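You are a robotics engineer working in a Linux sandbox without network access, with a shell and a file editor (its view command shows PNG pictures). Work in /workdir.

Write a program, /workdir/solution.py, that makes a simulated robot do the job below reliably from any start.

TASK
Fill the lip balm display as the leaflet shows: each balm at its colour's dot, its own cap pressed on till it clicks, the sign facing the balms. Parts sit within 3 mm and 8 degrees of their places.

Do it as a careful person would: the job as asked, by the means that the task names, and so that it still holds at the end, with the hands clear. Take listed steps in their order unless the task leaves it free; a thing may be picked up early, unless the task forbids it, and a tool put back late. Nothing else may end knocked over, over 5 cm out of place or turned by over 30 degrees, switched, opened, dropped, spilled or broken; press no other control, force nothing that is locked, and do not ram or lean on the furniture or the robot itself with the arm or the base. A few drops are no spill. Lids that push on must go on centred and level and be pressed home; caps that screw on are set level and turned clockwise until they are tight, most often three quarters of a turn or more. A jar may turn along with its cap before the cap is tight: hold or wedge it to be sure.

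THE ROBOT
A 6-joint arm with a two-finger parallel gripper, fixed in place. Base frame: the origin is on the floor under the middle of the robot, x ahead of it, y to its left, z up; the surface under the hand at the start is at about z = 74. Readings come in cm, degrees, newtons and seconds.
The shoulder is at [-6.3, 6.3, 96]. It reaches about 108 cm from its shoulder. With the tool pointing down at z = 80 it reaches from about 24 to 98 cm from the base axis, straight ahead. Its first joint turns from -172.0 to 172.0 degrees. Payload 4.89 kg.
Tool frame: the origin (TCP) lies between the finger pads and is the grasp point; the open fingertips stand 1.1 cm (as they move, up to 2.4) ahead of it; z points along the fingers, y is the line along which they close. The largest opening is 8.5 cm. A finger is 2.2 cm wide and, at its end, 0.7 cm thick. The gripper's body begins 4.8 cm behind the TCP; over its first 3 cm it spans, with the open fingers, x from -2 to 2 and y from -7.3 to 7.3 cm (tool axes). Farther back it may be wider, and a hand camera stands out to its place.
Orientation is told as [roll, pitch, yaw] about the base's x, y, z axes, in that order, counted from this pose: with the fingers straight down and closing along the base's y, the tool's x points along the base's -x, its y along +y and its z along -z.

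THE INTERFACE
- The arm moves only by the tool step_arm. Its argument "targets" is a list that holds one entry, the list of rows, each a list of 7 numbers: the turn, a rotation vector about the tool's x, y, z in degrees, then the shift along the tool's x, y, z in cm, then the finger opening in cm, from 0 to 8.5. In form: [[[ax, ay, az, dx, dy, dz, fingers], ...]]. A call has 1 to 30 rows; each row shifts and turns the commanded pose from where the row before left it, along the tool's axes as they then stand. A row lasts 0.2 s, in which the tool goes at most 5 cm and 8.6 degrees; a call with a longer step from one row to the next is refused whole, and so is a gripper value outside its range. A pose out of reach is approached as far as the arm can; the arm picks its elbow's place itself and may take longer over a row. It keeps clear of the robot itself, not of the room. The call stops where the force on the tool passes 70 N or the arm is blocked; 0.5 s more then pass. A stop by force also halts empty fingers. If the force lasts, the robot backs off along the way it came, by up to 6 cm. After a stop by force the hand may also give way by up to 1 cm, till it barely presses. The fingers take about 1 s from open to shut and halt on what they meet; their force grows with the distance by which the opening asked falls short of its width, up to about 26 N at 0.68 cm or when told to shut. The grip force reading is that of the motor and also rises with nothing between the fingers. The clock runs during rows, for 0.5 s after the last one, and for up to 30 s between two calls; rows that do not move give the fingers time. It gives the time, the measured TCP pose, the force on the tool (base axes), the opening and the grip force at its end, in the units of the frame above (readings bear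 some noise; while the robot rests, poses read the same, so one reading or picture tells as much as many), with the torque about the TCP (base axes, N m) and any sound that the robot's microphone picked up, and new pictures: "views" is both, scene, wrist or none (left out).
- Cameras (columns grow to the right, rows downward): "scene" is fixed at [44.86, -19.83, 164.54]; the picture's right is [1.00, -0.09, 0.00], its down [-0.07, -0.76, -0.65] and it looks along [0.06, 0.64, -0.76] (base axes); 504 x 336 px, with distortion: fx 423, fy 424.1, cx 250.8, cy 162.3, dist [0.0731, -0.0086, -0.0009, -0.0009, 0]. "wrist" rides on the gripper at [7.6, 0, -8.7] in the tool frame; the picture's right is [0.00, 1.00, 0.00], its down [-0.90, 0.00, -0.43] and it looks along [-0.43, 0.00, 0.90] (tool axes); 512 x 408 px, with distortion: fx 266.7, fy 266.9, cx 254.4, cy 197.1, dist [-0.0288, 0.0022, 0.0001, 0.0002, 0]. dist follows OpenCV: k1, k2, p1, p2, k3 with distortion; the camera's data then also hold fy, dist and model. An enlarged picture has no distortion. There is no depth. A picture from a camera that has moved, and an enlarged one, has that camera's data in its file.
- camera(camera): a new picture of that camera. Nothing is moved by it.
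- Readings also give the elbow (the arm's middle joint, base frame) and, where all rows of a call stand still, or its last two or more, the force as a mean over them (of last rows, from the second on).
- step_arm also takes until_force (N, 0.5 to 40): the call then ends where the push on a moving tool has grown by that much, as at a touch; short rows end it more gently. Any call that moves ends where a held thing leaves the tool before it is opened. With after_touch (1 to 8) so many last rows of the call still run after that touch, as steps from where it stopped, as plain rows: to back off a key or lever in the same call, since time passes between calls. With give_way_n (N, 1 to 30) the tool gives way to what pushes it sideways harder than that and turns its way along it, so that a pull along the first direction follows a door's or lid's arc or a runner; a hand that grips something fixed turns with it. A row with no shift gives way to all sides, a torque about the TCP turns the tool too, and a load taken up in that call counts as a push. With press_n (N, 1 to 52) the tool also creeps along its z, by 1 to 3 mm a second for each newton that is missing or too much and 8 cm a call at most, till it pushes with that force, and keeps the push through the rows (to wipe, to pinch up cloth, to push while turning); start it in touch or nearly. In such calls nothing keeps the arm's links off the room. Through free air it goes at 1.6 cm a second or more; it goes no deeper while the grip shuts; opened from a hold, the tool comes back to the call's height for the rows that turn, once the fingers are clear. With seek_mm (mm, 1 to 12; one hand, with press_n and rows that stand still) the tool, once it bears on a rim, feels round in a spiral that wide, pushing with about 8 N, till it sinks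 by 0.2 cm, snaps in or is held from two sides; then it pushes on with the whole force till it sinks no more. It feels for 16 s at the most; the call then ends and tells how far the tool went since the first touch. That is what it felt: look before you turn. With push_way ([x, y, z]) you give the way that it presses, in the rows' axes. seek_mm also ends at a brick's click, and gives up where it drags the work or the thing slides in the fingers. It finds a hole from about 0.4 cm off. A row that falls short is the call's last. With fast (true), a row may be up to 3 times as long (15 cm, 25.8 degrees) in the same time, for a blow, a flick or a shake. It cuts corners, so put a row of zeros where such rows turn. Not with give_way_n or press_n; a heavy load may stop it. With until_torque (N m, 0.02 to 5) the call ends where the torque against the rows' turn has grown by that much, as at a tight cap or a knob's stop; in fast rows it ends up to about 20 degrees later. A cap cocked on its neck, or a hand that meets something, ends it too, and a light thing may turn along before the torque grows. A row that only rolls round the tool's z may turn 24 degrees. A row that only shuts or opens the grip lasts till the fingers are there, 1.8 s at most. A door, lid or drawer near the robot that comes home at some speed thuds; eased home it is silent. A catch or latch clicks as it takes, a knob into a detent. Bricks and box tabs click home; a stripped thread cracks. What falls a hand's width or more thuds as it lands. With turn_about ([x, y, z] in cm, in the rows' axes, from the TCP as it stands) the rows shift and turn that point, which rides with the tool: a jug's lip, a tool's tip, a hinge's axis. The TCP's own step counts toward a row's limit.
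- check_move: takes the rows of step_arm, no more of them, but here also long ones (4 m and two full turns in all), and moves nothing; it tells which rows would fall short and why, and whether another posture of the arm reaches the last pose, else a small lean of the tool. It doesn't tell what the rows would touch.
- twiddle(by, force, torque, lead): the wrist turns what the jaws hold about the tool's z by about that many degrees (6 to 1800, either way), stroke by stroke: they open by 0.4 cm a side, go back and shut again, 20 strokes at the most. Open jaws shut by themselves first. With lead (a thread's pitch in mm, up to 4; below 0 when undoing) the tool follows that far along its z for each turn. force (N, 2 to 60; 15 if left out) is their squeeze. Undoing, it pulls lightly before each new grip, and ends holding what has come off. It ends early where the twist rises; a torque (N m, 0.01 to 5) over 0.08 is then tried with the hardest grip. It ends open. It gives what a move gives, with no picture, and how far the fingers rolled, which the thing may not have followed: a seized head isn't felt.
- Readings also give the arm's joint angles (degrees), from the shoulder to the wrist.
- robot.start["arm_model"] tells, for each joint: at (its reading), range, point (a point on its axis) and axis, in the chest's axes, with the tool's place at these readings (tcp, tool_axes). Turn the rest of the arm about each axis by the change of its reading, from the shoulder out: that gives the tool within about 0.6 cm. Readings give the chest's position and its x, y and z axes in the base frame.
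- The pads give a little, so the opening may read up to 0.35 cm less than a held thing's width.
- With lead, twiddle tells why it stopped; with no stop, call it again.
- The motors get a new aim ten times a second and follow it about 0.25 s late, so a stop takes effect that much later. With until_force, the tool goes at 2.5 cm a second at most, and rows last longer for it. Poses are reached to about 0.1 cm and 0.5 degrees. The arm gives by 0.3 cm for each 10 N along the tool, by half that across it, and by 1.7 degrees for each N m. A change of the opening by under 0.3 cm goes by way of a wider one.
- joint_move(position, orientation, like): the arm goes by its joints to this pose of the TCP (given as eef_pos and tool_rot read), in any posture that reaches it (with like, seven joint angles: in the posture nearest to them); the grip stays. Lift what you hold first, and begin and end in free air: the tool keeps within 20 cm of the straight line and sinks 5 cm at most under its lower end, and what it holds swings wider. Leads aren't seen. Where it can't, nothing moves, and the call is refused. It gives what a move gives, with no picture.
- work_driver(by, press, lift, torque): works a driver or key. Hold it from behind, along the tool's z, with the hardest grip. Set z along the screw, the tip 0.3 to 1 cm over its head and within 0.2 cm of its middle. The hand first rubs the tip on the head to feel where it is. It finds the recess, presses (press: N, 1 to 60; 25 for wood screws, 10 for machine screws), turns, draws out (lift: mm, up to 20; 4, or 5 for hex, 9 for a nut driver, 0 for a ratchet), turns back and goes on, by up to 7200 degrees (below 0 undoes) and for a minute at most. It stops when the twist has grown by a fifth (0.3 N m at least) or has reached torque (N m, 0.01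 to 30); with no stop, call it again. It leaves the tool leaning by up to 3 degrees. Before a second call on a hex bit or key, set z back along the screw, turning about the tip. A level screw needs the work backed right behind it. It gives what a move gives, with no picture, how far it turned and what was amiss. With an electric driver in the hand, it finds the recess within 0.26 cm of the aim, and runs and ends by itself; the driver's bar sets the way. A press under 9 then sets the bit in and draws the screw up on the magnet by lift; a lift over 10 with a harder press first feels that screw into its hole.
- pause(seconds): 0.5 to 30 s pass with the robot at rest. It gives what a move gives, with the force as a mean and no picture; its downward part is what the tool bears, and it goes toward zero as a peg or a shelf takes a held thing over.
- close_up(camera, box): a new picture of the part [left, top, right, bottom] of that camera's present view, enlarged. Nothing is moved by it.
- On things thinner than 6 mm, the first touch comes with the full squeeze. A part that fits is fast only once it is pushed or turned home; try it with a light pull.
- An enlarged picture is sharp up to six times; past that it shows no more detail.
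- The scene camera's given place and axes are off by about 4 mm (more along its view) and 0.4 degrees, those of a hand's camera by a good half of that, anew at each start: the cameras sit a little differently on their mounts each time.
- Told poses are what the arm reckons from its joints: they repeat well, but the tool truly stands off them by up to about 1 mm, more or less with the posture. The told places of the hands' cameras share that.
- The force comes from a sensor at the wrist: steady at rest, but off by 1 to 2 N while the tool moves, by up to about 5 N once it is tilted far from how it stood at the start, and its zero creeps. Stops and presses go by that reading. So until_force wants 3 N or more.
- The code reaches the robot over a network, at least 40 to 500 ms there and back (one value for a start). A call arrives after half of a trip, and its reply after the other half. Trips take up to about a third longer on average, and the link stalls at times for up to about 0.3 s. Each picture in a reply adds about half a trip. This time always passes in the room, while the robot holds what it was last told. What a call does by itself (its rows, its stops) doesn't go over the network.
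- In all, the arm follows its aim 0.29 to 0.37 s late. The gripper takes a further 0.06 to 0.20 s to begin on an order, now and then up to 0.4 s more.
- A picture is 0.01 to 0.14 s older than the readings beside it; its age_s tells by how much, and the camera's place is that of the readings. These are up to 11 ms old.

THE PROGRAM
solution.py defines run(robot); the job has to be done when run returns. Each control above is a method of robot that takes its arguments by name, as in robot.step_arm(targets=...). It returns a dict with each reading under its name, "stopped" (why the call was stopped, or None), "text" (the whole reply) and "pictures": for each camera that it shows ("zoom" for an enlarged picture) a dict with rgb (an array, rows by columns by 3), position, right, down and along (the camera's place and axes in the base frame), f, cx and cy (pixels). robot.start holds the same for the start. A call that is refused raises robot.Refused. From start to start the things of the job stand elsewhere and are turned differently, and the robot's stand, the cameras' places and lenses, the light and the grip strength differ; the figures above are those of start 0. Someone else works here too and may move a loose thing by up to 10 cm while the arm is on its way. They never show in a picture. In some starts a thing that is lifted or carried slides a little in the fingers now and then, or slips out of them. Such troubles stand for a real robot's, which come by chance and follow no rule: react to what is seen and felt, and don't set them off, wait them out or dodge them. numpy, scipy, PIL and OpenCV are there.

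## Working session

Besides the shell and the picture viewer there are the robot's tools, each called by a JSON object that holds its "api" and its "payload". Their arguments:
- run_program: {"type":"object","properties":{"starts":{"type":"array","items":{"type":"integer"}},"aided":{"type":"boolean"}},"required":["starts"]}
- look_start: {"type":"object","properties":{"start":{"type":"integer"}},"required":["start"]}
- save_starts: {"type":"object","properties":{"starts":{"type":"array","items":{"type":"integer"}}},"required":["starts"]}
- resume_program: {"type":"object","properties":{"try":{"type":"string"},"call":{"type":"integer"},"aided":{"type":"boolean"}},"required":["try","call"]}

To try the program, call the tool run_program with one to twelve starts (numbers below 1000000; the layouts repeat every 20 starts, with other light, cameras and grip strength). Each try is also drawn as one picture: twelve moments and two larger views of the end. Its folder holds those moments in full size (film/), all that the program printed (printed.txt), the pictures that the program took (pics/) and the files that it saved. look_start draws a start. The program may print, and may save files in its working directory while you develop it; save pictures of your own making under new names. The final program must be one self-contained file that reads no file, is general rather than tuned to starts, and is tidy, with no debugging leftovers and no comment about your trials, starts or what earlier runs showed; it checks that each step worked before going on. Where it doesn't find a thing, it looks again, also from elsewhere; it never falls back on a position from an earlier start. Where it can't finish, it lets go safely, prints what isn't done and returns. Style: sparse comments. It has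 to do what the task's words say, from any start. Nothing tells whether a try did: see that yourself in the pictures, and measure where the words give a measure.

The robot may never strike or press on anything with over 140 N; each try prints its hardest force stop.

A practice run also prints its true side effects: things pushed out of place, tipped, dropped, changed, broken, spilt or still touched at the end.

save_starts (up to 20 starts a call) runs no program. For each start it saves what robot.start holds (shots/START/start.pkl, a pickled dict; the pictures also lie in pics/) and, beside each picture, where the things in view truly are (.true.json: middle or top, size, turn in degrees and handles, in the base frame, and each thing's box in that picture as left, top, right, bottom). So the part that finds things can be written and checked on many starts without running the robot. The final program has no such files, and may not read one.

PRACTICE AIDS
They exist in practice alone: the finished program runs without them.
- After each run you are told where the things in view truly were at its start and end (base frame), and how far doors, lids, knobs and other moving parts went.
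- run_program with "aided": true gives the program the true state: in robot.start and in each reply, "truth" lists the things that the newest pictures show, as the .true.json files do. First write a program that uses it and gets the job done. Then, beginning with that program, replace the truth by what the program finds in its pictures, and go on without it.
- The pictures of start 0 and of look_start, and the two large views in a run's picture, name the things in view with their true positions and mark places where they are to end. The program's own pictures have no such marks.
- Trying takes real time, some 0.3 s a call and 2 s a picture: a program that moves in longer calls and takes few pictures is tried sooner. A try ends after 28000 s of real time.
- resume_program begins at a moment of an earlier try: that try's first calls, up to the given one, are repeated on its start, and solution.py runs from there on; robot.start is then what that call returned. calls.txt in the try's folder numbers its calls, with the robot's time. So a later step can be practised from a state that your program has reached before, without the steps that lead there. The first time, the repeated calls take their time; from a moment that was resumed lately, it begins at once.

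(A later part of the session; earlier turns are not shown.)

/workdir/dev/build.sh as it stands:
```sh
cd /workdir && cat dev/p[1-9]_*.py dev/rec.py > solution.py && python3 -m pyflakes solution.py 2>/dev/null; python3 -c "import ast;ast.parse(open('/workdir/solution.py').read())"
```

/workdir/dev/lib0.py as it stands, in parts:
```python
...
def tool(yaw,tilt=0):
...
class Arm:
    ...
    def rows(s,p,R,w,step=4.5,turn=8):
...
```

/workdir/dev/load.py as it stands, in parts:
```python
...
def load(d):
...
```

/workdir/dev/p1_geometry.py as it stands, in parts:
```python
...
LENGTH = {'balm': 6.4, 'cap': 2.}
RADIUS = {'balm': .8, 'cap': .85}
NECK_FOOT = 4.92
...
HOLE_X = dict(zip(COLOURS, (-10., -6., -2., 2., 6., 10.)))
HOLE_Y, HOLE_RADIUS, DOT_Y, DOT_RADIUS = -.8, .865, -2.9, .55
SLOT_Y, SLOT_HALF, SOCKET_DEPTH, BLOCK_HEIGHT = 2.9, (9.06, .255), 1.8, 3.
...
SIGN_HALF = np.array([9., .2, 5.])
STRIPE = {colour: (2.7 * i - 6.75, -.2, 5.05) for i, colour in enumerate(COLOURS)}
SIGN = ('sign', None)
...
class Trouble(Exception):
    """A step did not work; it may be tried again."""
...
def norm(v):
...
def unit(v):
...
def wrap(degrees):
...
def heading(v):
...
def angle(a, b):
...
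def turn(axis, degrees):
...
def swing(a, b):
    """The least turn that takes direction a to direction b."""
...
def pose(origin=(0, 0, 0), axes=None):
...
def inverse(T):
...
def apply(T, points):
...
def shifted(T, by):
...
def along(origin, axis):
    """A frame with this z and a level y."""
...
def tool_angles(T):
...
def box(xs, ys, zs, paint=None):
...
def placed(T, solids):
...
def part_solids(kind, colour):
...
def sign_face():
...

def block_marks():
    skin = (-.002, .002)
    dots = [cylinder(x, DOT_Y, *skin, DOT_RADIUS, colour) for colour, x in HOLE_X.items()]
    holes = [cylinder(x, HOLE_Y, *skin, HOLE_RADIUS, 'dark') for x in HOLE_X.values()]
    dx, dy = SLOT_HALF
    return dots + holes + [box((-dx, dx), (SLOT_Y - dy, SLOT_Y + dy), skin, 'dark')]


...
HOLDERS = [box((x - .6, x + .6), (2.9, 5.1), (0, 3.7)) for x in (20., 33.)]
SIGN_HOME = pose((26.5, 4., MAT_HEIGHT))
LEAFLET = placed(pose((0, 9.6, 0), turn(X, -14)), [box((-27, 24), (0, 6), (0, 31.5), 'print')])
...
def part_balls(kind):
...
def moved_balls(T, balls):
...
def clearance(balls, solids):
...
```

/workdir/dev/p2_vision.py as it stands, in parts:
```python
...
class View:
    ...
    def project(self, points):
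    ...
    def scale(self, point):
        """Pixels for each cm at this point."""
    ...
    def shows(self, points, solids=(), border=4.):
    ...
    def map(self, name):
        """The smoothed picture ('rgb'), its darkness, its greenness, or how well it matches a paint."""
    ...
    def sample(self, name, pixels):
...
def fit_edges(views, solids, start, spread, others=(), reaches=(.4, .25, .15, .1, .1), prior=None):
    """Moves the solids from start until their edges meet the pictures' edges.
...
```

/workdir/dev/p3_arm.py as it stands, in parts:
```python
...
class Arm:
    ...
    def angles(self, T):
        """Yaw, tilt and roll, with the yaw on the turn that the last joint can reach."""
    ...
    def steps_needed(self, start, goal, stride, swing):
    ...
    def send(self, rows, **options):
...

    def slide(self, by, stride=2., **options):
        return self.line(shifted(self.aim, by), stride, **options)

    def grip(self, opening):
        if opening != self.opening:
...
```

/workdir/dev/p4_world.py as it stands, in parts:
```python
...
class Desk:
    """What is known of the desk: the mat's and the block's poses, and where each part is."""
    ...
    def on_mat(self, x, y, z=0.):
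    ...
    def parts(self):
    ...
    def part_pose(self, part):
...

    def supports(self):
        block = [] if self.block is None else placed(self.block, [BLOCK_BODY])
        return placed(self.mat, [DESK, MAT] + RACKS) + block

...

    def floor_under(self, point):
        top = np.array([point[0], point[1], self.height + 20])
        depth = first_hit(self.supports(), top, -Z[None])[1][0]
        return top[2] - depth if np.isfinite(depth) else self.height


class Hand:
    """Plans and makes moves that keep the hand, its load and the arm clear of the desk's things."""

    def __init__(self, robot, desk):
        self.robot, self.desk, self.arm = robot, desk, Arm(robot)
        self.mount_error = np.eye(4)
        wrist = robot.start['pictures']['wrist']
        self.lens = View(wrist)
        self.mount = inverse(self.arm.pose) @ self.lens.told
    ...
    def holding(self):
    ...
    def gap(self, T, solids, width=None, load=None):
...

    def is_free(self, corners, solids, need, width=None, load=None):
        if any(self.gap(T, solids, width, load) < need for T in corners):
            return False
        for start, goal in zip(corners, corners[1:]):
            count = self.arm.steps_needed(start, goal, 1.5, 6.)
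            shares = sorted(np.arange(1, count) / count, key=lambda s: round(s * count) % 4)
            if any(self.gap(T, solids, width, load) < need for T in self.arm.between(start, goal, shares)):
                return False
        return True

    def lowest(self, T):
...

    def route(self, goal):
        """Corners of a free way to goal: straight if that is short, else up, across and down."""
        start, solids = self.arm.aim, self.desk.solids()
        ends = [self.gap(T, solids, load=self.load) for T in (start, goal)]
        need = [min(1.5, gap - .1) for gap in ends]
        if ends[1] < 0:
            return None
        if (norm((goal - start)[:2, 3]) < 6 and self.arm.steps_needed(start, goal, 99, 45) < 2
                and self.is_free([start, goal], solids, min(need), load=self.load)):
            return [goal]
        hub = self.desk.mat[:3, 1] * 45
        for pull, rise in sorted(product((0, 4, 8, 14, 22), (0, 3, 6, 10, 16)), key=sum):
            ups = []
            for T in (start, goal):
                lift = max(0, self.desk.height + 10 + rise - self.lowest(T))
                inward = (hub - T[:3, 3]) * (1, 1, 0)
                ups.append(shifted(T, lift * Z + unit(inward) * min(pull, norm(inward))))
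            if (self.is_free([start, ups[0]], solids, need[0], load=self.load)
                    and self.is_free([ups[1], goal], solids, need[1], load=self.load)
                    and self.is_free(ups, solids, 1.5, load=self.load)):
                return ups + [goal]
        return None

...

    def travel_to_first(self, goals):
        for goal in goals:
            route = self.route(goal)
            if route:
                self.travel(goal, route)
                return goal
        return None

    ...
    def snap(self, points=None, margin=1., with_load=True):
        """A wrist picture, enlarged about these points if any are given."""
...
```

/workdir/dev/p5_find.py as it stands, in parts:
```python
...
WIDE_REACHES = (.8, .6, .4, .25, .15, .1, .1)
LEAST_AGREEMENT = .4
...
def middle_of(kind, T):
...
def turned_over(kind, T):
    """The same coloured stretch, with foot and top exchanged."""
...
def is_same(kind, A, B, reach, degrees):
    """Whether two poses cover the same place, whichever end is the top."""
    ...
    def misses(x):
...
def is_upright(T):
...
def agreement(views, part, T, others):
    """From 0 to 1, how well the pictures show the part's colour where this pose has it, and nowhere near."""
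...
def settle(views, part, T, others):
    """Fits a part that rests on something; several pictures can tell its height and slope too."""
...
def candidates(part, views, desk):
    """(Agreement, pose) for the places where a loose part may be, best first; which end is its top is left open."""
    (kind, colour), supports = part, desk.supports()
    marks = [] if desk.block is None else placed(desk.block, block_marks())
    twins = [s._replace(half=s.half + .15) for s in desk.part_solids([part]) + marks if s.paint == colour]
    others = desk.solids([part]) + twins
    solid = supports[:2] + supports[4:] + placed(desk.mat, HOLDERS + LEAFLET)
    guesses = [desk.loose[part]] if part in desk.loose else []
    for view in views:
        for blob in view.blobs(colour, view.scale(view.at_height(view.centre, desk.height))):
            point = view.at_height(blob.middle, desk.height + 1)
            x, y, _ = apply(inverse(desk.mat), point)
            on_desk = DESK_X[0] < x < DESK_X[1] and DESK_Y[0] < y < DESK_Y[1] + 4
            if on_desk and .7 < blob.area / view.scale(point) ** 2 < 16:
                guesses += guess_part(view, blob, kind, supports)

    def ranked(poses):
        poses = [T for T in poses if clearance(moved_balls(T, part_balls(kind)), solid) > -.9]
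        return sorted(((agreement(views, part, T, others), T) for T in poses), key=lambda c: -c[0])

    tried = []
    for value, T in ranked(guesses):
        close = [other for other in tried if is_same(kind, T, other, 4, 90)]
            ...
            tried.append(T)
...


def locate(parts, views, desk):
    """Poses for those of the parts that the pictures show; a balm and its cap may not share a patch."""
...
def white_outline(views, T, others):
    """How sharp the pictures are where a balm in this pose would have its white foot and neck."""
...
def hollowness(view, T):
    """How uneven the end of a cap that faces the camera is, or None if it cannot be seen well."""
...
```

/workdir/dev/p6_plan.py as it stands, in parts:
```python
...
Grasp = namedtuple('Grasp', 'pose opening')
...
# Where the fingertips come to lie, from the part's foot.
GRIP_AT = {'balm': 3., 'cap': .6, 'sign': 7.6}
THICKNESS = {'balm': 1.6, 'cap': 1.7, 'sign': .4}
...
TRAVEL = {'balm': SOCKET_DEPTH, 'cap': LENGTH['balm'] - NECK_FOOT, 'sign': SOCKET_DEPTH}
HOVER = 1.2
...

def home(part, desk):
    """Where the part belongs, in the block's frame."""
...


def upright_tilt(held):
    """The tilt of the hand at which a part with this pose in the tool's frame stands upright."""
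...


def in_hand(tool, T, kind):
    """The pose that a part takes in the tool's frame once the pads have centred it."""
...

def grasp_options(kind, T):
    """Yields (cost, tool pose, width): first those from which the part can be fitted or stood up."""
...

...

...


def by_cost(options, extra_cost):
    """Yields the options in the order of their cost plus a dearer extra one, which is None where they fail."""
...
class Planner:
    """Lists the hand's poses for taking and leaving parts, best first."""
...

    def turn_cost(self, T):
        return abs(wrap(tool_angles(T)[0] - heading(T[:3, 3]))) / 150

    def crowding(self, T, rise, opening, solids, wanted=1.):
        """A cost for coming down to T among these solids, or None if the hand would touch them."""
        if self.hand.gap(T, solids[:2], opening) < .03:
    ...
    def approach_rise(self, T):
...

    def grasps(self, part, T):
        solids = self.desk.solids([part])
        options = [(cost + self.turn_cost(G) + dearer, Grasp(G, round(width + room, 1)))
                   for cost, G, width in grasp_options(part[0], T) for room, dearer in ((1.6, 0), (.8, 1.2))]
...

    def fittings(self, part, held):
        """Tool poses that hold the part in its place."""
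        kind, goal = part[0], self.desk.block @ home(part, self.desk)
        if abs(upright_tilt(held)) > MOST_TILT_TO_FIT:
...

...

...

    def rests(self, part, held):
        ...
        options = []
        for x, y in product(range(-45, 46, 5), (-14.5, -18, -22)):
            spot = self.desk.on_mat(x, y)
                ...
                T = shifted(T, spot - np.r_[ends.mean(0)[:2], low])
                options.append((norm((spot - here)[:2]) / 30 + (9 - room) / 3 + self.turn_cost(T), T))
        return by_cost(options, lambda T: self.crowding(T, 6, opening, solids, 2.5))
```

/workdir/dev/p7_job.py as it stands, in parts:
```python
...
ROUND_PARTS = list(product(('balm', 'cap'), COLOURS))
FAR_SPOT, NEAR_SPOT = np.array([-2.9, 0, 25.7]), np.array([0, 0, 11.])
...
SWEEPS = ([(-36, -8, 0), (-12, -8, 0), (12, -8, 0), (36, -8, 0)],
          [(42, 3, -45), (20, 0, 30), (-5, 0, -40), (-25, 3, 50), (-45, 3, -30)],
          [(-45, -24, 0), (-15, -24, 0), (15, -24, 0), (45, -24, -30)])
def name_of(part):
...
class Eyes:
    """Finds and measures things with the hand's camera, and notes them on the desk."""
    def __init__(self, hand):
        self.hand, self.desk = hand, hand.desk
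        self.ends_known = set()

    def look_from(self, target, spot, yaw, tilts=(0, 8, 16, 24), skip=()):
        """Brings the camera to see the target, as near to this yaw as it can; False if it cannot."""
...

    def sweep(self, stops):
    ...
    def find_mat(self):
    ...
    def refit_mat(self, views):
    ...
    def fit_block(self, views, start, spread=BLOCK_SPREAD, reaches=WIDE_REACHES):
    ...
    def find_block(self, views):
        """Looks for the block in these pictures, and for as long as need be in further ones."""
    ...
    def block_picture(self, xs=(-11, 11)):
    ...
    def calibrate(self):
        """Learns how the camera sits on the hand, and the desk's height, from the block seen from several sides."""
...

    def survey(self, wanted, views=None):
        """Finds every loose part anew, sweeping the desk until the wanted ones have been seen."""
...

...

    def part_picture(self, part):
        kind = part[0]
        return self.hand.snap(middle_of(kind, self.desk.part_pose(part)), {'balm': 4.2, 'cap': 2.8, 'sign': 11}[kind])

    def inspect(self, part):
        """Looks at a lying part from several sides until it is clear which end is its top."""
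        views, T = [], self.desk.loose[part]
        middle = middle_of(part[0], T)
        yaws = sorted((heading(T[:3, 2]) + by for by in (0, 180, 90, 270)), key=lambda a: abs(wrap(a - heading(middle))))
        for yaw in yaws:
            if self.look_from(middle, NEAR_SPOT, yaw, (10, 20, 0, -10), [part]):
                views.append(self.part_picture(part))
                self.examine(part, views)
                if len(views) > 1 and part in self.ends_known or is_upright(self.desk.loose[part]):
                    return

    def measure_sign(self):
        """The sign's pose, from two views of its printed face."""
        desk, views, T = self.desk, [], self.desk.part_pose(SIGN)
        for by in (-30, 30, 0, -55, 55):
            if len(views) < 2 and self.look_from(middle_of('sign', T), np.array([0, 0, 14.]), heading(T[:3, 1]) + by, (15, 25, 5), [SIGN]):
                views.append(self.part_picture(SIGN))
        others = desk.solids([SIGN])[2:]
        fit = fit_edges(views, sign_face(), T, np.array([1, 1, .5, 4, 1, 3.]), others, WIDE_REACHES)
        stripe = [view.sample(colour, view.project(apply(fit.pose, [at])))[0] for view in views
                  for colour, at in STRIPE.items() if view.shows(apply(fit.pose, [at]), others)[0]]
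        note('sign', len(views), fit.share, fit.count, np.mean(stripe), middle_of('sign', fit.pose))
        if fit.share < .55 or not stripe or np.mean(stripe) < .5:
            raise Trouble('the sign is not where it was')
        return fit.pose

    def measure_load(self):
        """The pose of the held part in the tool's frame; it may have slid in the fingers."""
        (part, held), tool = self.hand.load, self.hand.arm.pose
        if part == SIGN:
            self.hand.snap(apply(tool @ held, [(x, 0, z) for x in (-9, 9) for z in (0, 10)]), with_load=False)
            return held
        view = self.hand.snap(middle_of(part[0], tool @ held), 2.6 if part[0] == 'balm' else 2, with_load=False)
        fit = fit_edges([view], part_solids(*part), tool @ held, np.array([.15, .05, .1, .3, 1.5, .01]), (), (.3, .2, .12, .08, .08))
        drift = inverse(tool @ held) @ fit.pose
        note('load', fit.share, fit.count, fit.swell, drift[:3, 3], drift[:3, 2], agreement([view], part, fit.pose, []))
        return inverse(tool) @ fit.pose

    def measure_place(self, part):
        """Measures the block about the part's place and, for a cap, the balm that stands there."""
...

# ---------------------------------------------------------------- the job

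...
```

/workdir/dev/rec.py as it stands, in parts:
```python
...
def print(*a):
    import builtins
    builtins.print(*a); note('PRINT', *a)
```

```bash
cd /workdir && python3 - <<'EOF'
s=open('dev/p4_world.py').read()
a=s.index('    def route(self'); b=s.index('    def travel_to_first')
s=s[:a]+'''    def route(self, goal, start=None):
        """Corners of a free way to goal: straight if that is short, else up, across and down."""
        start, solids = self.arm.aim if start is None else start, self.desk.solids()
        ends = [self.gap(T, solids, load=self.load) for T in (start, goal)]
        need, way = [min(1.5, gap - .1) for gap in ends], norm((goal - start)[:2, 3])
        if ends[1] < 0:
            return None
        if way < 6 and self.arm.steps_needed(start, goal, 99, 45) < 2 and self.is_free([start, goal], solids, min(need)):
            return [goal]
        # Loads travel low, so that they do not fall far.
        heights = (4, 6.5, 9, 12, 16, 22) if self.load and way < 25 else (9, 12, 16, 22)
        for pull, height in sorted(product((0, 4, 8, 14, 22, 32), heights), key=sum):
            ups = []
            for T in (start, goal):
                lift = max(0, self.desk.height + height - self.lowest(T))
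                inward = (self.desk.on_mat(0, -17) - T[:3, 3]) * (1, 1, 0)
                ups.append(shifted(T, lift * Z + unit(inward) * min(pull, norm(inward))))
            if (self.is_free(ups, solids, 1.5) and self.is_free([start, ups[0]], solids, need[0])
                    and self.is_free([ups[1], goal], solids, need[1])):
                return ups + [goal]
        return None

    def travel(self, goal, route=None):
        route = route or self.route(goal)
        if route is None:
            raise Trouble('no free way for the hand')
        for corner in route:
            step = (corner - self.arm.aim)[:3, 3]
            sinking = self.load and step[2] < 0 and np.allclose(corner[:3, :3], self.arm.aim[:3, :3])
            if sinking and corner is goal and norm(step) < 9:
                self.move(corner, .5, until_force=6)
            elif not np.allclose(corner, self.arm.aim, atol=1e-4):
                self.move(corner, 4.4)

    def move(self, goal, stride=2., **options):
        stopped = self.arm.line(goal, stride, **options)
        if stopped:
            raise Trouble(stopped.split(';')[0])

    def rise(self, height):
        self.move(shifted(self.arm.aim, height * Z), 1.5)

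'''+s[b:]
s=s.replace("def is_free(self, corners, solids, need, width=None, load=None):","def is_free(self, corners, solids, need):").replace("self.gap(T, solids, width, load) < need","self.gap(T, solids, load=self.load) < need")
open('dev/p4_world.py','w').write(s)

s=open('dev/p3_arm.py').read()
s=s.replace('''    def slide(self, by, stride=2., **options):
        return self.line(shifted(self.aim, by), stride, **options)

''','''    def seek(self, way, force):
        """Feels round for an opening while pressing along way."""
        self.send([[0, 0, 0, 0, 0, 0, self.opening]] * 3, press_n=force, seek_mm=4,
                  push_way=[float(v) for v in way @ self.aim[:3, :3]])
        self.aim = pose(self.pose[:3, 3], self.aim[:3, :3])

''')
open('dev/p3_arm.py','w').write(s)

s=open('dev/p1_geometry.py').read()
s=s.replace("def block_marks():","""def sign_top():
    return [box((-SIGN_HALF[0], SIGN_HALF[0]), (-SIGN_HALF[1], SIGN_HALF[1]), 2 * SIGN_HALF[2] - np.array([.002, 0]), 'print')]


def block_marks():""")
open('dev/p1_geometry.py','w').write(s)

s=open('dev/p5_find.py').read()
s=s.replace("""    guesses = [desk.loose[part]] if part in desk.loose else []
""","""    guesses = [desk.loose[part]] if part in desk.loose else []
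    guesses += [desk.block @ desk.home(part)] if desk.has_home(part) else []
""")
s=s.replace("solid = supports[:2] + supports[4:] + placed(desk.mat, HOLDERS + LEAFLET)","solid = supports[:2] + placed(desk.mat, HOLDERS + LEAFLET)")
s=s.replace("""        poses = [T for T in poses if clearance(moved_balls(T, part_balls(kind)), solid) > -.9]
""","""        poses = [T for T in poses if clearance(moved_balls(T, part_balls(kind)), solid) > -.9
                 and clearance(moved_balls(T, part_balls(kind)[3:]), supports[2:]) > -.9]
""")
open('dev/p5_find.py','w').write(s)

s=open('dev/p6_plan.py').read()
a=s.index('def home('); b=s.index('def upright_tilt')
s=s[:a]+s[b:]
s=s.replace("home(part, self.desk)","self.desk.home(part)")
s=s.replace("GRIP_AT = {'balm': 3., 'cap': .6, 'sign': 7.6}","GRIP_AT = {'balm': 2.7, 'cap': .35, 'sign': 7.6}")
s=s.replace('''    def turn_cost(self, T):
        return abs(wrap(tool_angles(T)[0] - heading(T[:3, 3]))) / 150
''','''    def turn_cost(self, T):
        """Prefers the middle of the wrist's range and, with a load, little turning."""
        arm, radial = self.hand.arm, abs(wrap(tool_angles(T)[0] - heading(T[:3, 3]))) / 150
        return radial / 2 + norm(arm.angles(T) - arm.angles(arm.aim)) / 70 if self.hand.load else radial
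''')
s=s.replace("""        solids = self.desk.solids([part])
        options = [(cost""","""        solids = self.desk.solids([part] + [('balm', part[1])] * (('balm', part[1]) in self.desk.fitted))
        options = [(cost""")
s=s.replace("norm((spot - here)[:2]) / 30 + (9 - room) / 3","norm((spot - here)[:2]) / 15 + (9 - room) / 3")
s=s.replace("for x, y in product(range(-45, 46, 5), (-14.5, -18, -22)):","for x, y in product(range(-45, 46, 5), (-14, -18, -22)):")
open('dev/p6_plan.py','w').write(s)

s=open('dev/p4_world.py').read()
s=s.replace('''    def supports(self):''','''    def has_home(self, part):
        return self.block is not None and (part[0] != 'cap' or ('balm', part[1]) in self.fitted)

    def home(self, part):
        """Where the part belongs, in the block's frame."""
        kind, colour = part
        if kind == 'cap':
            return self.fitted['balm', colour] @ pose(NECK_FOOT * Z)
        return pose((0, SLOT_Y, -SOCKET_DEPTH) if kind == 'sign' else (HOLE_X[colour], HOLE_Y, -SOCKET_DEPTH))

    def supports(self):''')
a=s.index('    def floor_under'); b=s.index('class Hand')
s=s[:a].rstrip()+'\n\n\n'+s[b:]
open('dev/p4_world.py','w').write(s)

s=open('dev/p7_job.py').read()
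s=s[:s.index('# ---------------------------------------------------------------- the job')].rstrip()+'\n'
s=s.replace("        self.ends_known = set()\n","        self.ends_known, self.seen_in = set(), {}\n")
a=s.index('    def survey('); b=s.index('    def part_picture')
s=s[:a]+'''    def find_parts(self, views):
        """Finds all loose balms and caps anew in these pictures."""
        desk = self.desk
        for part in ROUND_PARTS:
            desk.loose.pop(part, None)
        for _ in range(2):
            missing = [part for part in ROUND_PARTS if part not in desk.parts() and part != self.hand.holding]
            desk.loose.update(locate(missing, views, desk))
        self.ends_known.clear()
        self.seen_in = {part: views for part in desk.loose}
        note('survey', len(views), [name_of(p) for p in ROUND_PARTS if p not in desk.parts()])

    def search(self, part, near=None):
        """Sweeps the desk, and looks about the place where it was lost, until the part has been seen."""
        views, around = [], []
        if near is not None:
            x, y, _ = apply(inverse(self.desk.mat), near)
            around = [[(x, y, -50), (x, y, 50)]]
        for stops in [SWEEPS[0]] + around + list(SWEEPS[1:]):
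            views = views + self.sweep(stops)
            if stops is SWEEPS[0]:
                self.find_block(views)
            self.find_parts(views)
            if part in self.desk.loose:
                return
        raise Trouble(f'the {name_of(part)} is not to be seen')

    def examine(self, part):
        """Measures a loose part in a close picture, and tells its top from its foot if the pictures show that."""
        desk, kind, view = self.desk, part[0], self.part_picture(part)
        before, others = desk.loose[part], desk.solids([part])
        unmoved = agreement([view], part, settle([view], part, before, others), others) > LEAST_AGREEMENT
        views = self.seen_in[part] = (self.seen_in.get(part, []) if unmoved else []) + [view]
        T = locate([part], views, desk).get(part)
        if T is None:
            del desk.loose[part]
            raise Trouble(f'the {name_of(part)} is not where it was')
        T = settle([view], part, T if T[:3, 2] @ before[:3, 2] > 0 else turned_over(kind, T), others)
        if not is_same(kind, T, before, 1.5, 25):
            self.ends_known.discard(part)
        wrong_way = is_reversed([v for v in views if v.scale(T[:3, 3]) > 25], kind, T, others)
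        if wrong_way is not None:
            T = turned_over(kind, T) if wrong_way else T
            self.ends_known.add(part)
        note('examined', part, unmoved, wrong_way, middle_of(kind, T), T[:3, 2])
        desk.loose[part] = T

'''+s[b:]
a=s.index('    def inspect(')
s=s[:a]+'''    def inspect(self, part):
        """Looks at a lying part from several sides until it is clear which end is its top."""
        T = self.desk.loose[part]
        middle, looks = middle_of(part[0], T), 0
        yaws = sorted((heading(T[:3, 2]) + by for by in (0, 180, 90, 270)), key=lambda a: abs(wrap(a - heading(middle))))
        for yaw in yaws:
            if self.look_from(middle, NEAR_SPOT, yaw, (10, 20, 0, -10), [part]):
                self.examine(part)
                looks += 1
                if looks > 1 and part in self.ends_known or is_upright(self.desk.loose[part]):
                    return

    def sign_pictures(self):
        """Two pictures of the sign's printed face."""
        views, T = [], self.desk.part_pose(SIGN)
        for by in (-30, 30, 0, -55, 55):
            if len(views) < 2 and self.look_from(middle_of('sign', T), np.array([0, 0, 14.]), heading(T[:3, 1]) + by,
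                                                 (15, 25, 5, -5), self.desk.parts()):
                views.append(self.hand.snap(middle_of('sign', T), 12))
        return views

    def measure_sign(self, views):
        others = self.desk.solids([SIGN])[2:]
        fit = fit_edges(views, sign_face(), self.desk.part_pose(SIGN), np.array([1, 1, .5, 4, 1, 3.]), others, WIDE_REACHES)
        stripe = [view.sample(colour, view.project(apply(fit.pose, [at])))[0] for view in views
                  for colour, at in STRIPE.items() if view.shows(apply(fit.pose, [at]), others)[0]]
        note('sign', len(views), fit.share, fit.count, np.mean(stripe), middle_of('sign', fit.pose))
        if fit.share < .55 or not stripe or np.mean(stripe) < .5:
            raise Trouble('the sign is not where it was')
        return fit.pose

    def measure_load(self, resting=False):
        """Measures how the held part sits in the fingers; unless it still rests on something, it may have slid."""
        hand = self.hand
        (part, held), tool = hand.load, hand.arm.pose
        kind, T = part[0], tool @ held
        if part == SIGN:
            view, shape = hand.snap(apply(T, [(x, 0, 10) for x in (1.5 * held[0, 0], 9 * held[0, 0])]), .7, False), sign_top()
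        else:
            view, shape = hand.snap(middle_of(kind, T), 2.8 if kind == 'balm' else 2, False), part_solids(*part)
        if resting:
            starts, spread = [T], (.2, .08, .08) if is_upright(T) else (.08, .08, .2)
        else:
            ways = [-Z] if abs(upright_tilt(held)) < 20 else [-Z, tool[:3, 2], unit(tool[:3, 2] * 1.4 + Z)]
            starts = [T] + [shifted(T, slide * way) for way in ways for slide in (.35, .7, 1.1)]
            spread = (.03 if len(ways) == 1 else .3, .05, .4)
        turns = (.2, .2, .4) if part == SIGN else (.3, 1., .01)
        fits = [fit_edges([view], shape, start, np.r_[spread, turns], (), (.25, .15, .1, .08, .08)) for start in starts]
        best = max(fits, key=lambda fit: fit.share + (part != SIGN and agreement([view], part, fit.pose, [])))
        drift = inverse(T) @ best.pose
        note('load', best.share, best.count, best.swell, drift[:3, 3], np.degrees(cv2.Rodrigues(drift[:3, :3])[0]))
        hand.load = part, inverse(tool) @ best.pose

    def measure_place(self, part):
        """Measures the block about the part's place and, for a cap, its balm; False if the block was elsewhere."""
        desk, (kind, colour) = self.desk, part
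        middle = np.clip(HOLE_X.get(colour, 0), -5, 5)
        view = self.block_picture((-11, 11) if part == SIGN else (middle - 6, middle + 6))
        found = self.fit_block([view], desk.block, np.array([.5, .5, .2, 1, 1, 2.]))
        if found is None:
            self.find_block([self.hand.snap()])
            return False
        desk.block, balm = found, ('balm', colour)
        if kind == 'cap':
            self.check_fitted(balm, [self.hand.snap(apply(desk.part_pose(balm), 4.5 * Z), 2.8)])
        return True

    def check_fitted(self, part, views):
        """Checks that a part sits in its place, and notes just how."""
        desk, kind = self.desk, part[0]
        T, others = desk.block @ desk.home(part), desk.solids([part])
        if part == SIGN:
            found, value = self.measure_sign(views), 1
        else:
            spread = np.array((.04, .04, .1, 2, 2, .01) if kind == 'balm' else (.15, .15, .15, 2, 2, .01))
            found = fit_edges(views, part_solids(*part), T, spread, others, (.4, .25, .15, .1, .1)).pose
            dots = [s._replace(half=s.half + .15) for s in placed(desk.block, block_marks()) if s.paint == part[1]]
            value = agreement(views, part, found, others + dots)
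        off = norm(middle_of(kind, found) - middle_of(kind, T))
        note('fitted', part, value, off, (inverse(T) @ found)[:3, 3], angle(found[:3, 2], T[:3, 2]))
        if value > LEAST_AGREEMENT and off < .3 and angle(found[:3, 2], T[:3, 2]) < 8:
            desk.fitted[part] = inverse(desk.block) @ found
            return
        desk.fitted.pop(part)
        if value > LEAST_AGREEMENT:
            desk.loose[part] = found
        if kind == 'balm':
            desk.fitted.pop(('cap', part[1]), None)
        raise Trouble(f'the {name_of(part)} is not in its place')
'''
s=s.replace("self.hand.snap(middle_of(kind, self.desk.part_pose(part)), {'balm': 4.2, 'cap': 2.8, 'sign': 11}[kind])","self.hand.snap(middle_of(kind, self.desk.part_pose(part)), 4.2 if kind == 'balm' else 2.8)")
open('dev/p7_eyes.py','w').write(s)
import os; os.remove('dev/p7_job.py')

s=open('dev/p5_find.py').read()
s+='''

def is_reversed(views, kind, T, others):
    """Whether this pose has top and foot the wrong way round, or None if the pictures do not tell."""
    if kind == 'balm':
        as_is, reverse = (white_outline(views, P, others) + 1e-6 for P in (T, turned_over(kind, T)))
        note('ends', as_is / reverse)
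        if is_upright(T):
            return as_is / reverse < (.7 if T[2, 2] > 0 else 1.4)
        return None if 1 / 1.3 < as_is / reverse < 1.3 else as_is < reverse
    ends = [(hollowness(view, T), (view.eye - middle_of(kind, T)) @ T[:3, 2] > 0) for view in views]
    note('ends', ends)
    votes = {(hollow > .3) == is_top for hollow, is_top in ends if hollow is not None}
    return votes.pop() if len(votes) == 1 else None
'''
open('dev/p5_find.py','w').write(s)
EOF
cat > dev/p8_job.py <<'EOF'


# ---------------------------------------------------------------- the job

MOST_TRIES = 10


class Job:
    def __init__(self, robot):
        self.desk = Desk()
        self.hand = Hand(robot, self.desk)
        self.arm, self.eyes, self.planner = self.hand.arm, Eyes(self.hand), Planner(self.hand)
        self.lost_at, self.misses = {}, Counter()

    def has_grip(self):
        return self.arm.width > .6 * THICKNESS[self.hand.holding[0]]

    def feel(self, goal, force, stride=.08):
        """Creeps toward goal until it meets this force; returns whether it did."""
        stopped = self.arm.line(goal, stride, until_force=force)
        note('feel', bool(stopped), (goal - self.arm.pose)[:3, 3], self.arm.force)
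        if self.hand.load and not self.has_grip():
            raise Trouble(f'the {name_of(self.hand.holding)} has slipped out')
        return bool(stopped)

    def choose_grasp(self, part):
        """The best grasp from which the part can be fitted or, failing that, be left somewhere better."""
        T, fallback = self.desk.loose[part], None
        for grasp in islice(self.planner.grasps(part, T), 30):
            held = in_hand(grasp.pose, T, part[0])
            fits = next(self.planner.fittings(part, held), None) is not None
            rests = not (fits or fallback or part == SIGN) and next(self.planner.rests(part, held), None) is not None
            if (fits or rests) and self.hand.route(shifted(grasp.pose, self.planner.approach_rise(grasp.pose) * Z)):
                if fits or T[2, 2] < .7:
                    return grasp
                fallback = grasp
        if fallback is None:
            raise Trouble(f'no way to take the {name_of(part)}')
        return fallback

    def approach(self, part):
        """Brings the open hand over the part; returns the grasp, corrected by a last look."""
        desk, eyes, kind = self.desk, self.eyes, part[0]
        self.arm.grip(3.2)
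        for _ in range(4):
            if part == SIGN:
                desk.loose[SIGN] = eyes.measure_sign(eyes.sign_pictures())
            elif not is_upright(desk.loose[part]) and part not in eyes.ends_known:
                eyes.inspect(part)
            before, grasp = desk.loose[part], self.choose_grasp(part)
            rise = self.planner.approach_rise(grasp.pose)
            note('grasp', part, tool_angles(grasp.pose), grasp.opening)
            self.arm.grip(grasp.opening)
            self.hand.travel(shifted(grasp.pose, rise * Z))
            if part == SIGN:
                return grasp
            eyes.examine(part)
            now = desk.loose[part]
            goal = shifted(grasp.pose, middle_of(kind, now) - middle_of(kind, before))
            if (now[:3, 2] @ before[:3, 2] > 0 and is_same(kind, now, before, 1.2, 6)
                    and self.planner.grasp_cost(part, grasp._replace(pose=goal)) is not None):
                return grasp._replace(pose=goal)
        raise Trouble(f'the {name_of(part)} does not look the same twice')

    def pick(self, part):
        hand, arm, kind = self.hand, self.arm, part[0]
        grasp = self.approach(part)
        rise = self.planner.approach_rise(grasp.pose)
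        hand.move(shifted(grasp.pose, (rise - 1) * Z))
        hand.move(shifted(grasp.pose, .5 * Z), .5, until_force=6)
        if self.feel(grasp.pose, 4, .1):
            hand.rise(.15)
        arm.grip(0.)
        T = self.desk.loose.pop(part)
        note('gripped', arm.width, arm.force)
        self.eyes.forget(part)
        if not -.25 < arm.width - THICKNESS[kind] < .45:
            arm.grip(grasp.opening)
            raise Trouble(f'the {name_of(part)} is not between the fingers')
        hand.load = part, in_hand(arm.pose, T, kind)
        self.eyes.measure_load(resting=True)
        hand.rise(4.5 if is_upright(T) else 3)

    def let_go(self, room):
        """Opens the fingers by this much; returns the pose that the part had."""
        held, self.hand.load = self.hand.load[1], None
        T = self.arm.pose @ held
        self.arm.grip(round(self.arm.width + room, 1))
        return T

    def set_down(self):
        hand, (part, held) = self.hand, self.hand.load
        above = hand.travel_to_first(shifted(T, 2.5 * Z) for T in self.planner.rests(part, held))
        if above is None:
            raise Trouble(f'no place to leave the {name_of(part)}')
        note('rest', tool_angles(above))
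        if not self.feel(shifted(above, -1.1 * Z), 4, .3):
            self.feel(shifted(above, -3.2 * Z), 3)
        hand.rise(.05)
        self.desk.loose[part] = T = self.let_go(1.6)
        self.desk.loose[part] = resting(part[0], T, self.desk.height)
        self.misses[part] = 0
        hand.rise(6)

    def line_up(self, part):
        """Holds the part over its place, as both are seen from there; returns the tool's pose for seating it."""
        hand, arm, desk = self.hand, self.arm, self.desk
        rise = TRAVEL[part[0]] + HOVER
        for _ in range(4):
            hovers = (shifted(T, rise * desk.block[:3, 2]) for T in self.planner.fittings(*hand.load))
            if hand.travel_to_first(hovers) is None:
                return None
            for _ in range(3):
                if not self.has_grip():
                    raise Trouble(f'the {name_of(part)} has slipped out')
                self.eyes.measure_load()
                if not self.eyes.measure_place(part):
                    break
                goal, now = desk.block @ desk.home(part), arm.pose @ hand.load[1]
                change = goal[:3, :3] @ now[:3, :3].T if part == SIGN else swing(now[:3, 2], goal[:3, 2])
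                error, (x, y, z) = np.degrees(norm(cv2.Rodrigues(change)[0].ravel())), apply(inverse(goal), now[:3, 3])
                note('line up', error, x, y, z - rise)
                if error < (.5 if part == SIGN else 2.5) and np.hypot(x, y) < .6:
                    return shifted(arm.aim, (goal - now)[:3, 3])
                if error > 8 or np.hypot(x, y) > 1.5:
                    break
                axes = change @ arm.aim[:3, :3]
                hand.move(pose(apply(goal, rise * Z) - axes @ hand.load[1][:3, 3], axes), 1.)
        raise Trouble(f'the {name_of(part)} will not line up')

    def insert(self, part, seat):
        hand, arm, kind = self.hand, self.arm, part[0]
        up, mouth = (self.desk.block @ self.desk.home(part))[:3, 2], TRAVEL[kind]

        def at(height):
            return shifted(seat, height * up)

        def height():
            return (arm.pose - seat)[:3, 3] @ up

        arm.sounds.clear()
        hand.move(at(max(height(), mouth + .8)), 1.)
        if not self.feel(at(mouth + .4), 5, .3):
            self.feel(at(.6), 8)
        if height() > mouth - .4:
            arm.seek(-up, 9)
            note('sought', height(), arm.reading['text'][:200], (arm.aim - at(height()))[:3, 3])
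            seat = shifted(arm.aim, -height() * up)
        if height() < mouth - .4:
            self.feel(at(-1.3 if kind == 'cap' else -.7), 15 if kind == 'cap' else 5)
            if kind == 'cap' and not arm.sounds:
                self.feel(shifted(arm.aim, -1.2 * up), 22)
        note('seated', height(), arm.force, arm.sounds)
        if not (arm.sounds if kind == 'cap' else height() < mouth - .7):
            self.misses[part] += 1
            hand.move(at(height() + mouth + HOVER), 1.)
            raise Trouble(f'the {name_of(part)} does not go home')
        hand.move(shifted(arm.aim, up * .03 * max(arm.force @ up, 0)))
        self.let_go(.9)
        self.desk.fitted[part] = self.desk.home(part)
        hand.move(shifted(arm.aim, 5 * up), 1.5)

    def advance(self, part):
        """Takes the part one step on: into its place, or onto the desk where it is easier to take."""
        desk, eyes = self.desk, self.eyes
        if not self.hand.load:
            if part not in desk.loose and part != SIGN:
                eyes.search(part, self.lost_at.get(part))
            desk.loose.setdefault(SIGN, desk.mat @ SIGN_HOME) if SIGN not in desk.fitted else None
            self.lost_at[part] = desk.loose[part][:3, 3]
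            self.pick(part)
        seat = self.line_up(part) if self.misses[part] < 2 or part == SIGN else None
        if seat is not None:
            self.insert(part, seat)
            if part != SIGN:
                eyes.check_fitted(part, [eyes.part_picture(part)])
        elif part == SIGN:
            raise Trouble('no way to the slot')
        else:
            self.set_down()

    def check_display(self):
        desk, eyes = self.desk, self.eyes
        views = eyes.sign_pictures()
        eyes.find_block(views)
        for part in [SIGN] + ROUND_PARTS:
            eyes.check_fitted(part, views)

    def recover(self):
        """Raises the hand after a failed step, and notes whether it still holds its load."""
        hand = self.hand
        if hand.load and not self.has_grip():
            self.lost_at[hand.holding], hand.load = self.arm.pose[:3, 3], None
        self.arm.line(shifted(self.arm.aim, max(0, self.desk.height + 9 - hand.lowest(self.arm.aim)) * Z), 1.5)

    def get_bearings(self):
        eyes = self.eyes
        eyes.find_mat()
        views = eyes.sweep(SWEEPS[0])
        eyes.refit_mat(views)
        eyes.find_block(views)
        eyes.calibrate()
        for view in views:
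            view.pose = view.told @ self.hand.mount_error
        eyes.refit_mat(views)
        eyes.find_parts(views)

    def left(self):
        return [part for part in ROUND_PARTS + [SIGN] if part not in self.desk.fitted]

    def work(self):
        self.get_bearings()
        desk, tries = self.desk, Counter()
        while True:
            left = self.left()
            due = [part for part in left if part[0] == left[0][0]]
            part = self.hand.holding or min(due, default=None, key=lambda p: (
                tries[p] // 3, p in desk.loose and not is_upright(desk.loose[p])))
            tries[part] += 1
            if tries[part] > MOST_TRIES:
                return False
            try:
                if part is None:
                    self.check_display()
                    return True
                self.advance(part)
            except Trouble as trouble:
                print(f'trying again: {trouble}')
                self.recover()


def run(robot):
    job = Job(robot)
    done = job.work()
    job.recover()
    print('done' if done else 'not done: ' + ', '.join(map(name_of, job.left())))
EOF
python3 - <<'EOF'
s=open('/workdir/dev/p7_eyes.py').read()
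s=s.replace('''    def look_from(''','''    def forget(self, part):
        self.ends_known.discard(part)
        self.seen_in.pop(part, None)

    def look_from(''')
open('/workdir/dev/p7_eyes.py','w').write(s)
s=open('/workdir/dev/p6_plan.py').read()
a=s.index('    def grasps('); b=s.index('    def fittings')
s=s[:a]+'''    def grasp_cost(self, part, grasp):
        on_its_balm = part[0] == 'cap' and is_same('cap', self.desk.loose[part], self.desk.block @ self.desk.home(part), 1, 20)
        solids = self.desk.solids([part] + [('balm', part[1])] * on_its_balm)
        return self.crowding(grasp.pose, self.approach_rise(grasp.pose), grasp.opening, solids)

    def grasps(self, part, T):
        options = [(cost + self.turn_cost(G) + dearer, Grasp(G, round(width + room, 1)))
                   for cost, G, width in grasp_options(part[0], T) for room, dearer in ((1.6, 0), (.8, 1.2))]
        return by_cost(options, lambda grasp: self.grasp_cost(part, grasp))

'''+s[b:]
s=s.replace('''def grasp_options(''','''def resting(kind, T, floor):
    """The pose that a part settles into when it is let go just over the floor."""
    middle = middle_of(kind, T)
    if is_upright(T):
        return pose((*middle[:2], floor))
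    axis = unit(T[:3, 2] * (1, 1, 0))
    return along(np.r_[middle[:2], floor + RADIUS[kind]] - axis * LENGTH[kind] / 2, axis)


def grasp_options(''')
open('/workdir/dev/p6_plan.py','w').write(s)
s=open('/workdir/dev/p8_job.py').read()
s=s.replace("""        self.desk.loose[part] = T = self.let_go(1.6)
        self.desk.loose[part] = resting(part[0], T, self.desk.height)
""","""        self.desk.loose[part] = resting(part[0], self.let_go(1.6), self.desk.height)
""")
open('/workdir/dev/p8_job.py','w').write(s)
s=open('/workdir/dev/rec.py').read()
s=s.replace("    builtins.print(*a); note('PRINT', *a)","    builtins.print(*a); note('PRINT', *a)\n    j = globals().get('JOB')\n    if j: EXTRA.append((len(REC.log) - 1, _copy.deepcopy(j.desk.__dict__), j.hand.mount_error, _copy.deepcopy(j.hand.load), j.arm.aim))")
s+='''import copy as _copy
EXTRA = []
_init = Job.__init__
def _keep(self, robot):
    _init(self, robot); globals()['JOB'] = self
Job.__init__ = _keep
'''
open('/workdir/dev/rec.py','w').write(s)
EOF
cat > dev/t9.py <<'EOF'
exec(open('/workdir/dev/load.py').read())
# kinematic dry run of the plans
def note(*a): pass
class R: pass
for st in (range(20) if len(sys.argv)<2 else map(int,sys.argv[1:])):
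  TR={t['name']:t for t in json.load(open(glob.glob(f'shots/{st}/pics/000_scene*.true.json')[0]))['things']}
  for flip in (0,1)[:1+any(t['tilt']>45 for t in TR.values())]:
    r=R(); r.start=pickle.load(open(f'shots/{st}/start.pkl','rb'))
    job=Job(r); desk,hand,pl,arm=job.desk,job.hand,job.planner,job.arm; arm.reading=dict(arm.reading); rows=[0]
    def line(goal,stride=4,**o):
        rows[0]+=arm.steps_needed(arm.aim,goal,stride,1.8*stride if stride>1 else 3)+4; arm.aim=goal; y,t,ro=tool_angles(goal); arm.reading.update(eef_pos=goal[:3,3],tool_rot=[ro,-t,y])
    def width(w): arm.opening=w; arm.reading['width']=w
    arm.line=line
    desk.mat=pose([*(np.array(TR['header sign']['centre'][:2])-[21.55,-15.9]),74],turn(Z,-45))
    b=TR['marble display block']; desk.block=pose(np.array(b['centre'])+1.5*Z,turn(Z,b['yaw'])); desk.loose[SIGN]=desk.mat@SIGN_HOME
    for kind,c in ROUND_PARTS:
        t=TR.get(f'{c} lip balm' if kind=='balm' else f'{c} balm cap')
        if t is None: continue
        a=turn(Z,t['yaw']+90+180*flip)@X if t['tilt']>45 else Z
        desk.loose[kind,c]=along(np.array(t['centre'])-a*LENGTH[kind]/2,a)
    out=[]; t0=time.time()
    for part in sorted(ROUND_PARTS,key=lambda p:(p[0],p in desk.loose and not is_upright(desk.loose[p])))+[SIGN]:
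        n=(part[1] or ' ')[0]+part[0][0]; steps=[]
        try:
          while part in desk.loose and len(steps)<5:
            width(3.2); g=job.choose_grasp(part); width(g.opening); hand.travel(shifted(g.pose,pl.approach_rise(g.pose)*Z)); line(g.pose)
            T=desk.loose.pop(part); hand.load=part,in_hand(g.pose,T,part[0]); width(THICKNESS[part[0]]); hand.rise(4.5 if is_upright(T) else 3); rows[0]=0
            h=hand.travel_to_first(shifted(P,(TRAVEL[part[0]]+HOVER)*Z) for P in pl.fittings(*hand.load))
            if h is None:
                if part==SIGN: raise Trouble('no way')
                h=hand.travel_to_first(shifted(P,2.5*Z) for P in pl.rests(*hand.load))
                if h is None: raise Trouble('no rest')
                desk.loose[part]=resting(part[0],shifted(h,-2.5*Z)@hand.load[1],74)
            steps.append('%.0f>%.0f(%.0fs)'%(tool_angles(g.pose)[1],tool_angles(h)[1],rows[0]/5)); hand.load=None; hand.rise(3.5)
        except Trouble as e: steps.append('!!'+str(e)); hand.load=None; desk.loose.pop(part,None)
        if len(steps)>1 or part==SIGN or '!!' in ''.join(steps): out.append(n+':'+','.join(steps))
        desk.fitted[part]=desk.home(part)
    hand.snap=lambda *a:1
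    print(st,flip,' '.join(out),'views',len(job.eyes.sign_pictures()),'%.1fs'%(time.time()-t0),flush=True)
EOF
sh dev/build.sh; python3 dev/t9.py
```

```text
Traceback (most recent call last):
  File "/workdir/dev/t9.py", line 26, in <module>
    width(3.2); g=job.choose_grasp(part); width(g.opening); hand.travel(shifted(g.pose,pl.approach_rise(g.pose)*Z)); line(g.pose)
                  ~~~~~~~~~~~~~~~~^^^^^^
  File "/workdir/dev/p8_job.py", line 29, in choose_grasp
    for grasp in islice(self.planner.grasps(part, T), 30):
                 ~~~~~~^^^^^^^^^^^^^^^^^^^^^^^^^^^^^^^^^^
  File "/workdir/dev/p6_plan.py", line 78, in by_cost
    extra = None if option is None else extra_cost(option)
                                        ~~~~~~~~~~^^^^^^^^
  File "/workdir/dev/p6_plan.py", line 114, in <lambda>
    return by_cost(options, lambda grasp: self.grasp_cost(part, grasp))
                                          ~~~~~~~~~~~~~~~^^^^^^^^^^^^^
  File "/workdir/dev/p6_plan.py", line 108, in grasp_cost
    solids = self.desk.solids([part] + [('balm', part[1])] * on_its_balm)
                                       ~~~~~~~~~~~~~~~~~~~~^~~~~~~~~~~~~
TypeError: can't multiply sequence by non-int of type 'numpy.bool'
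```

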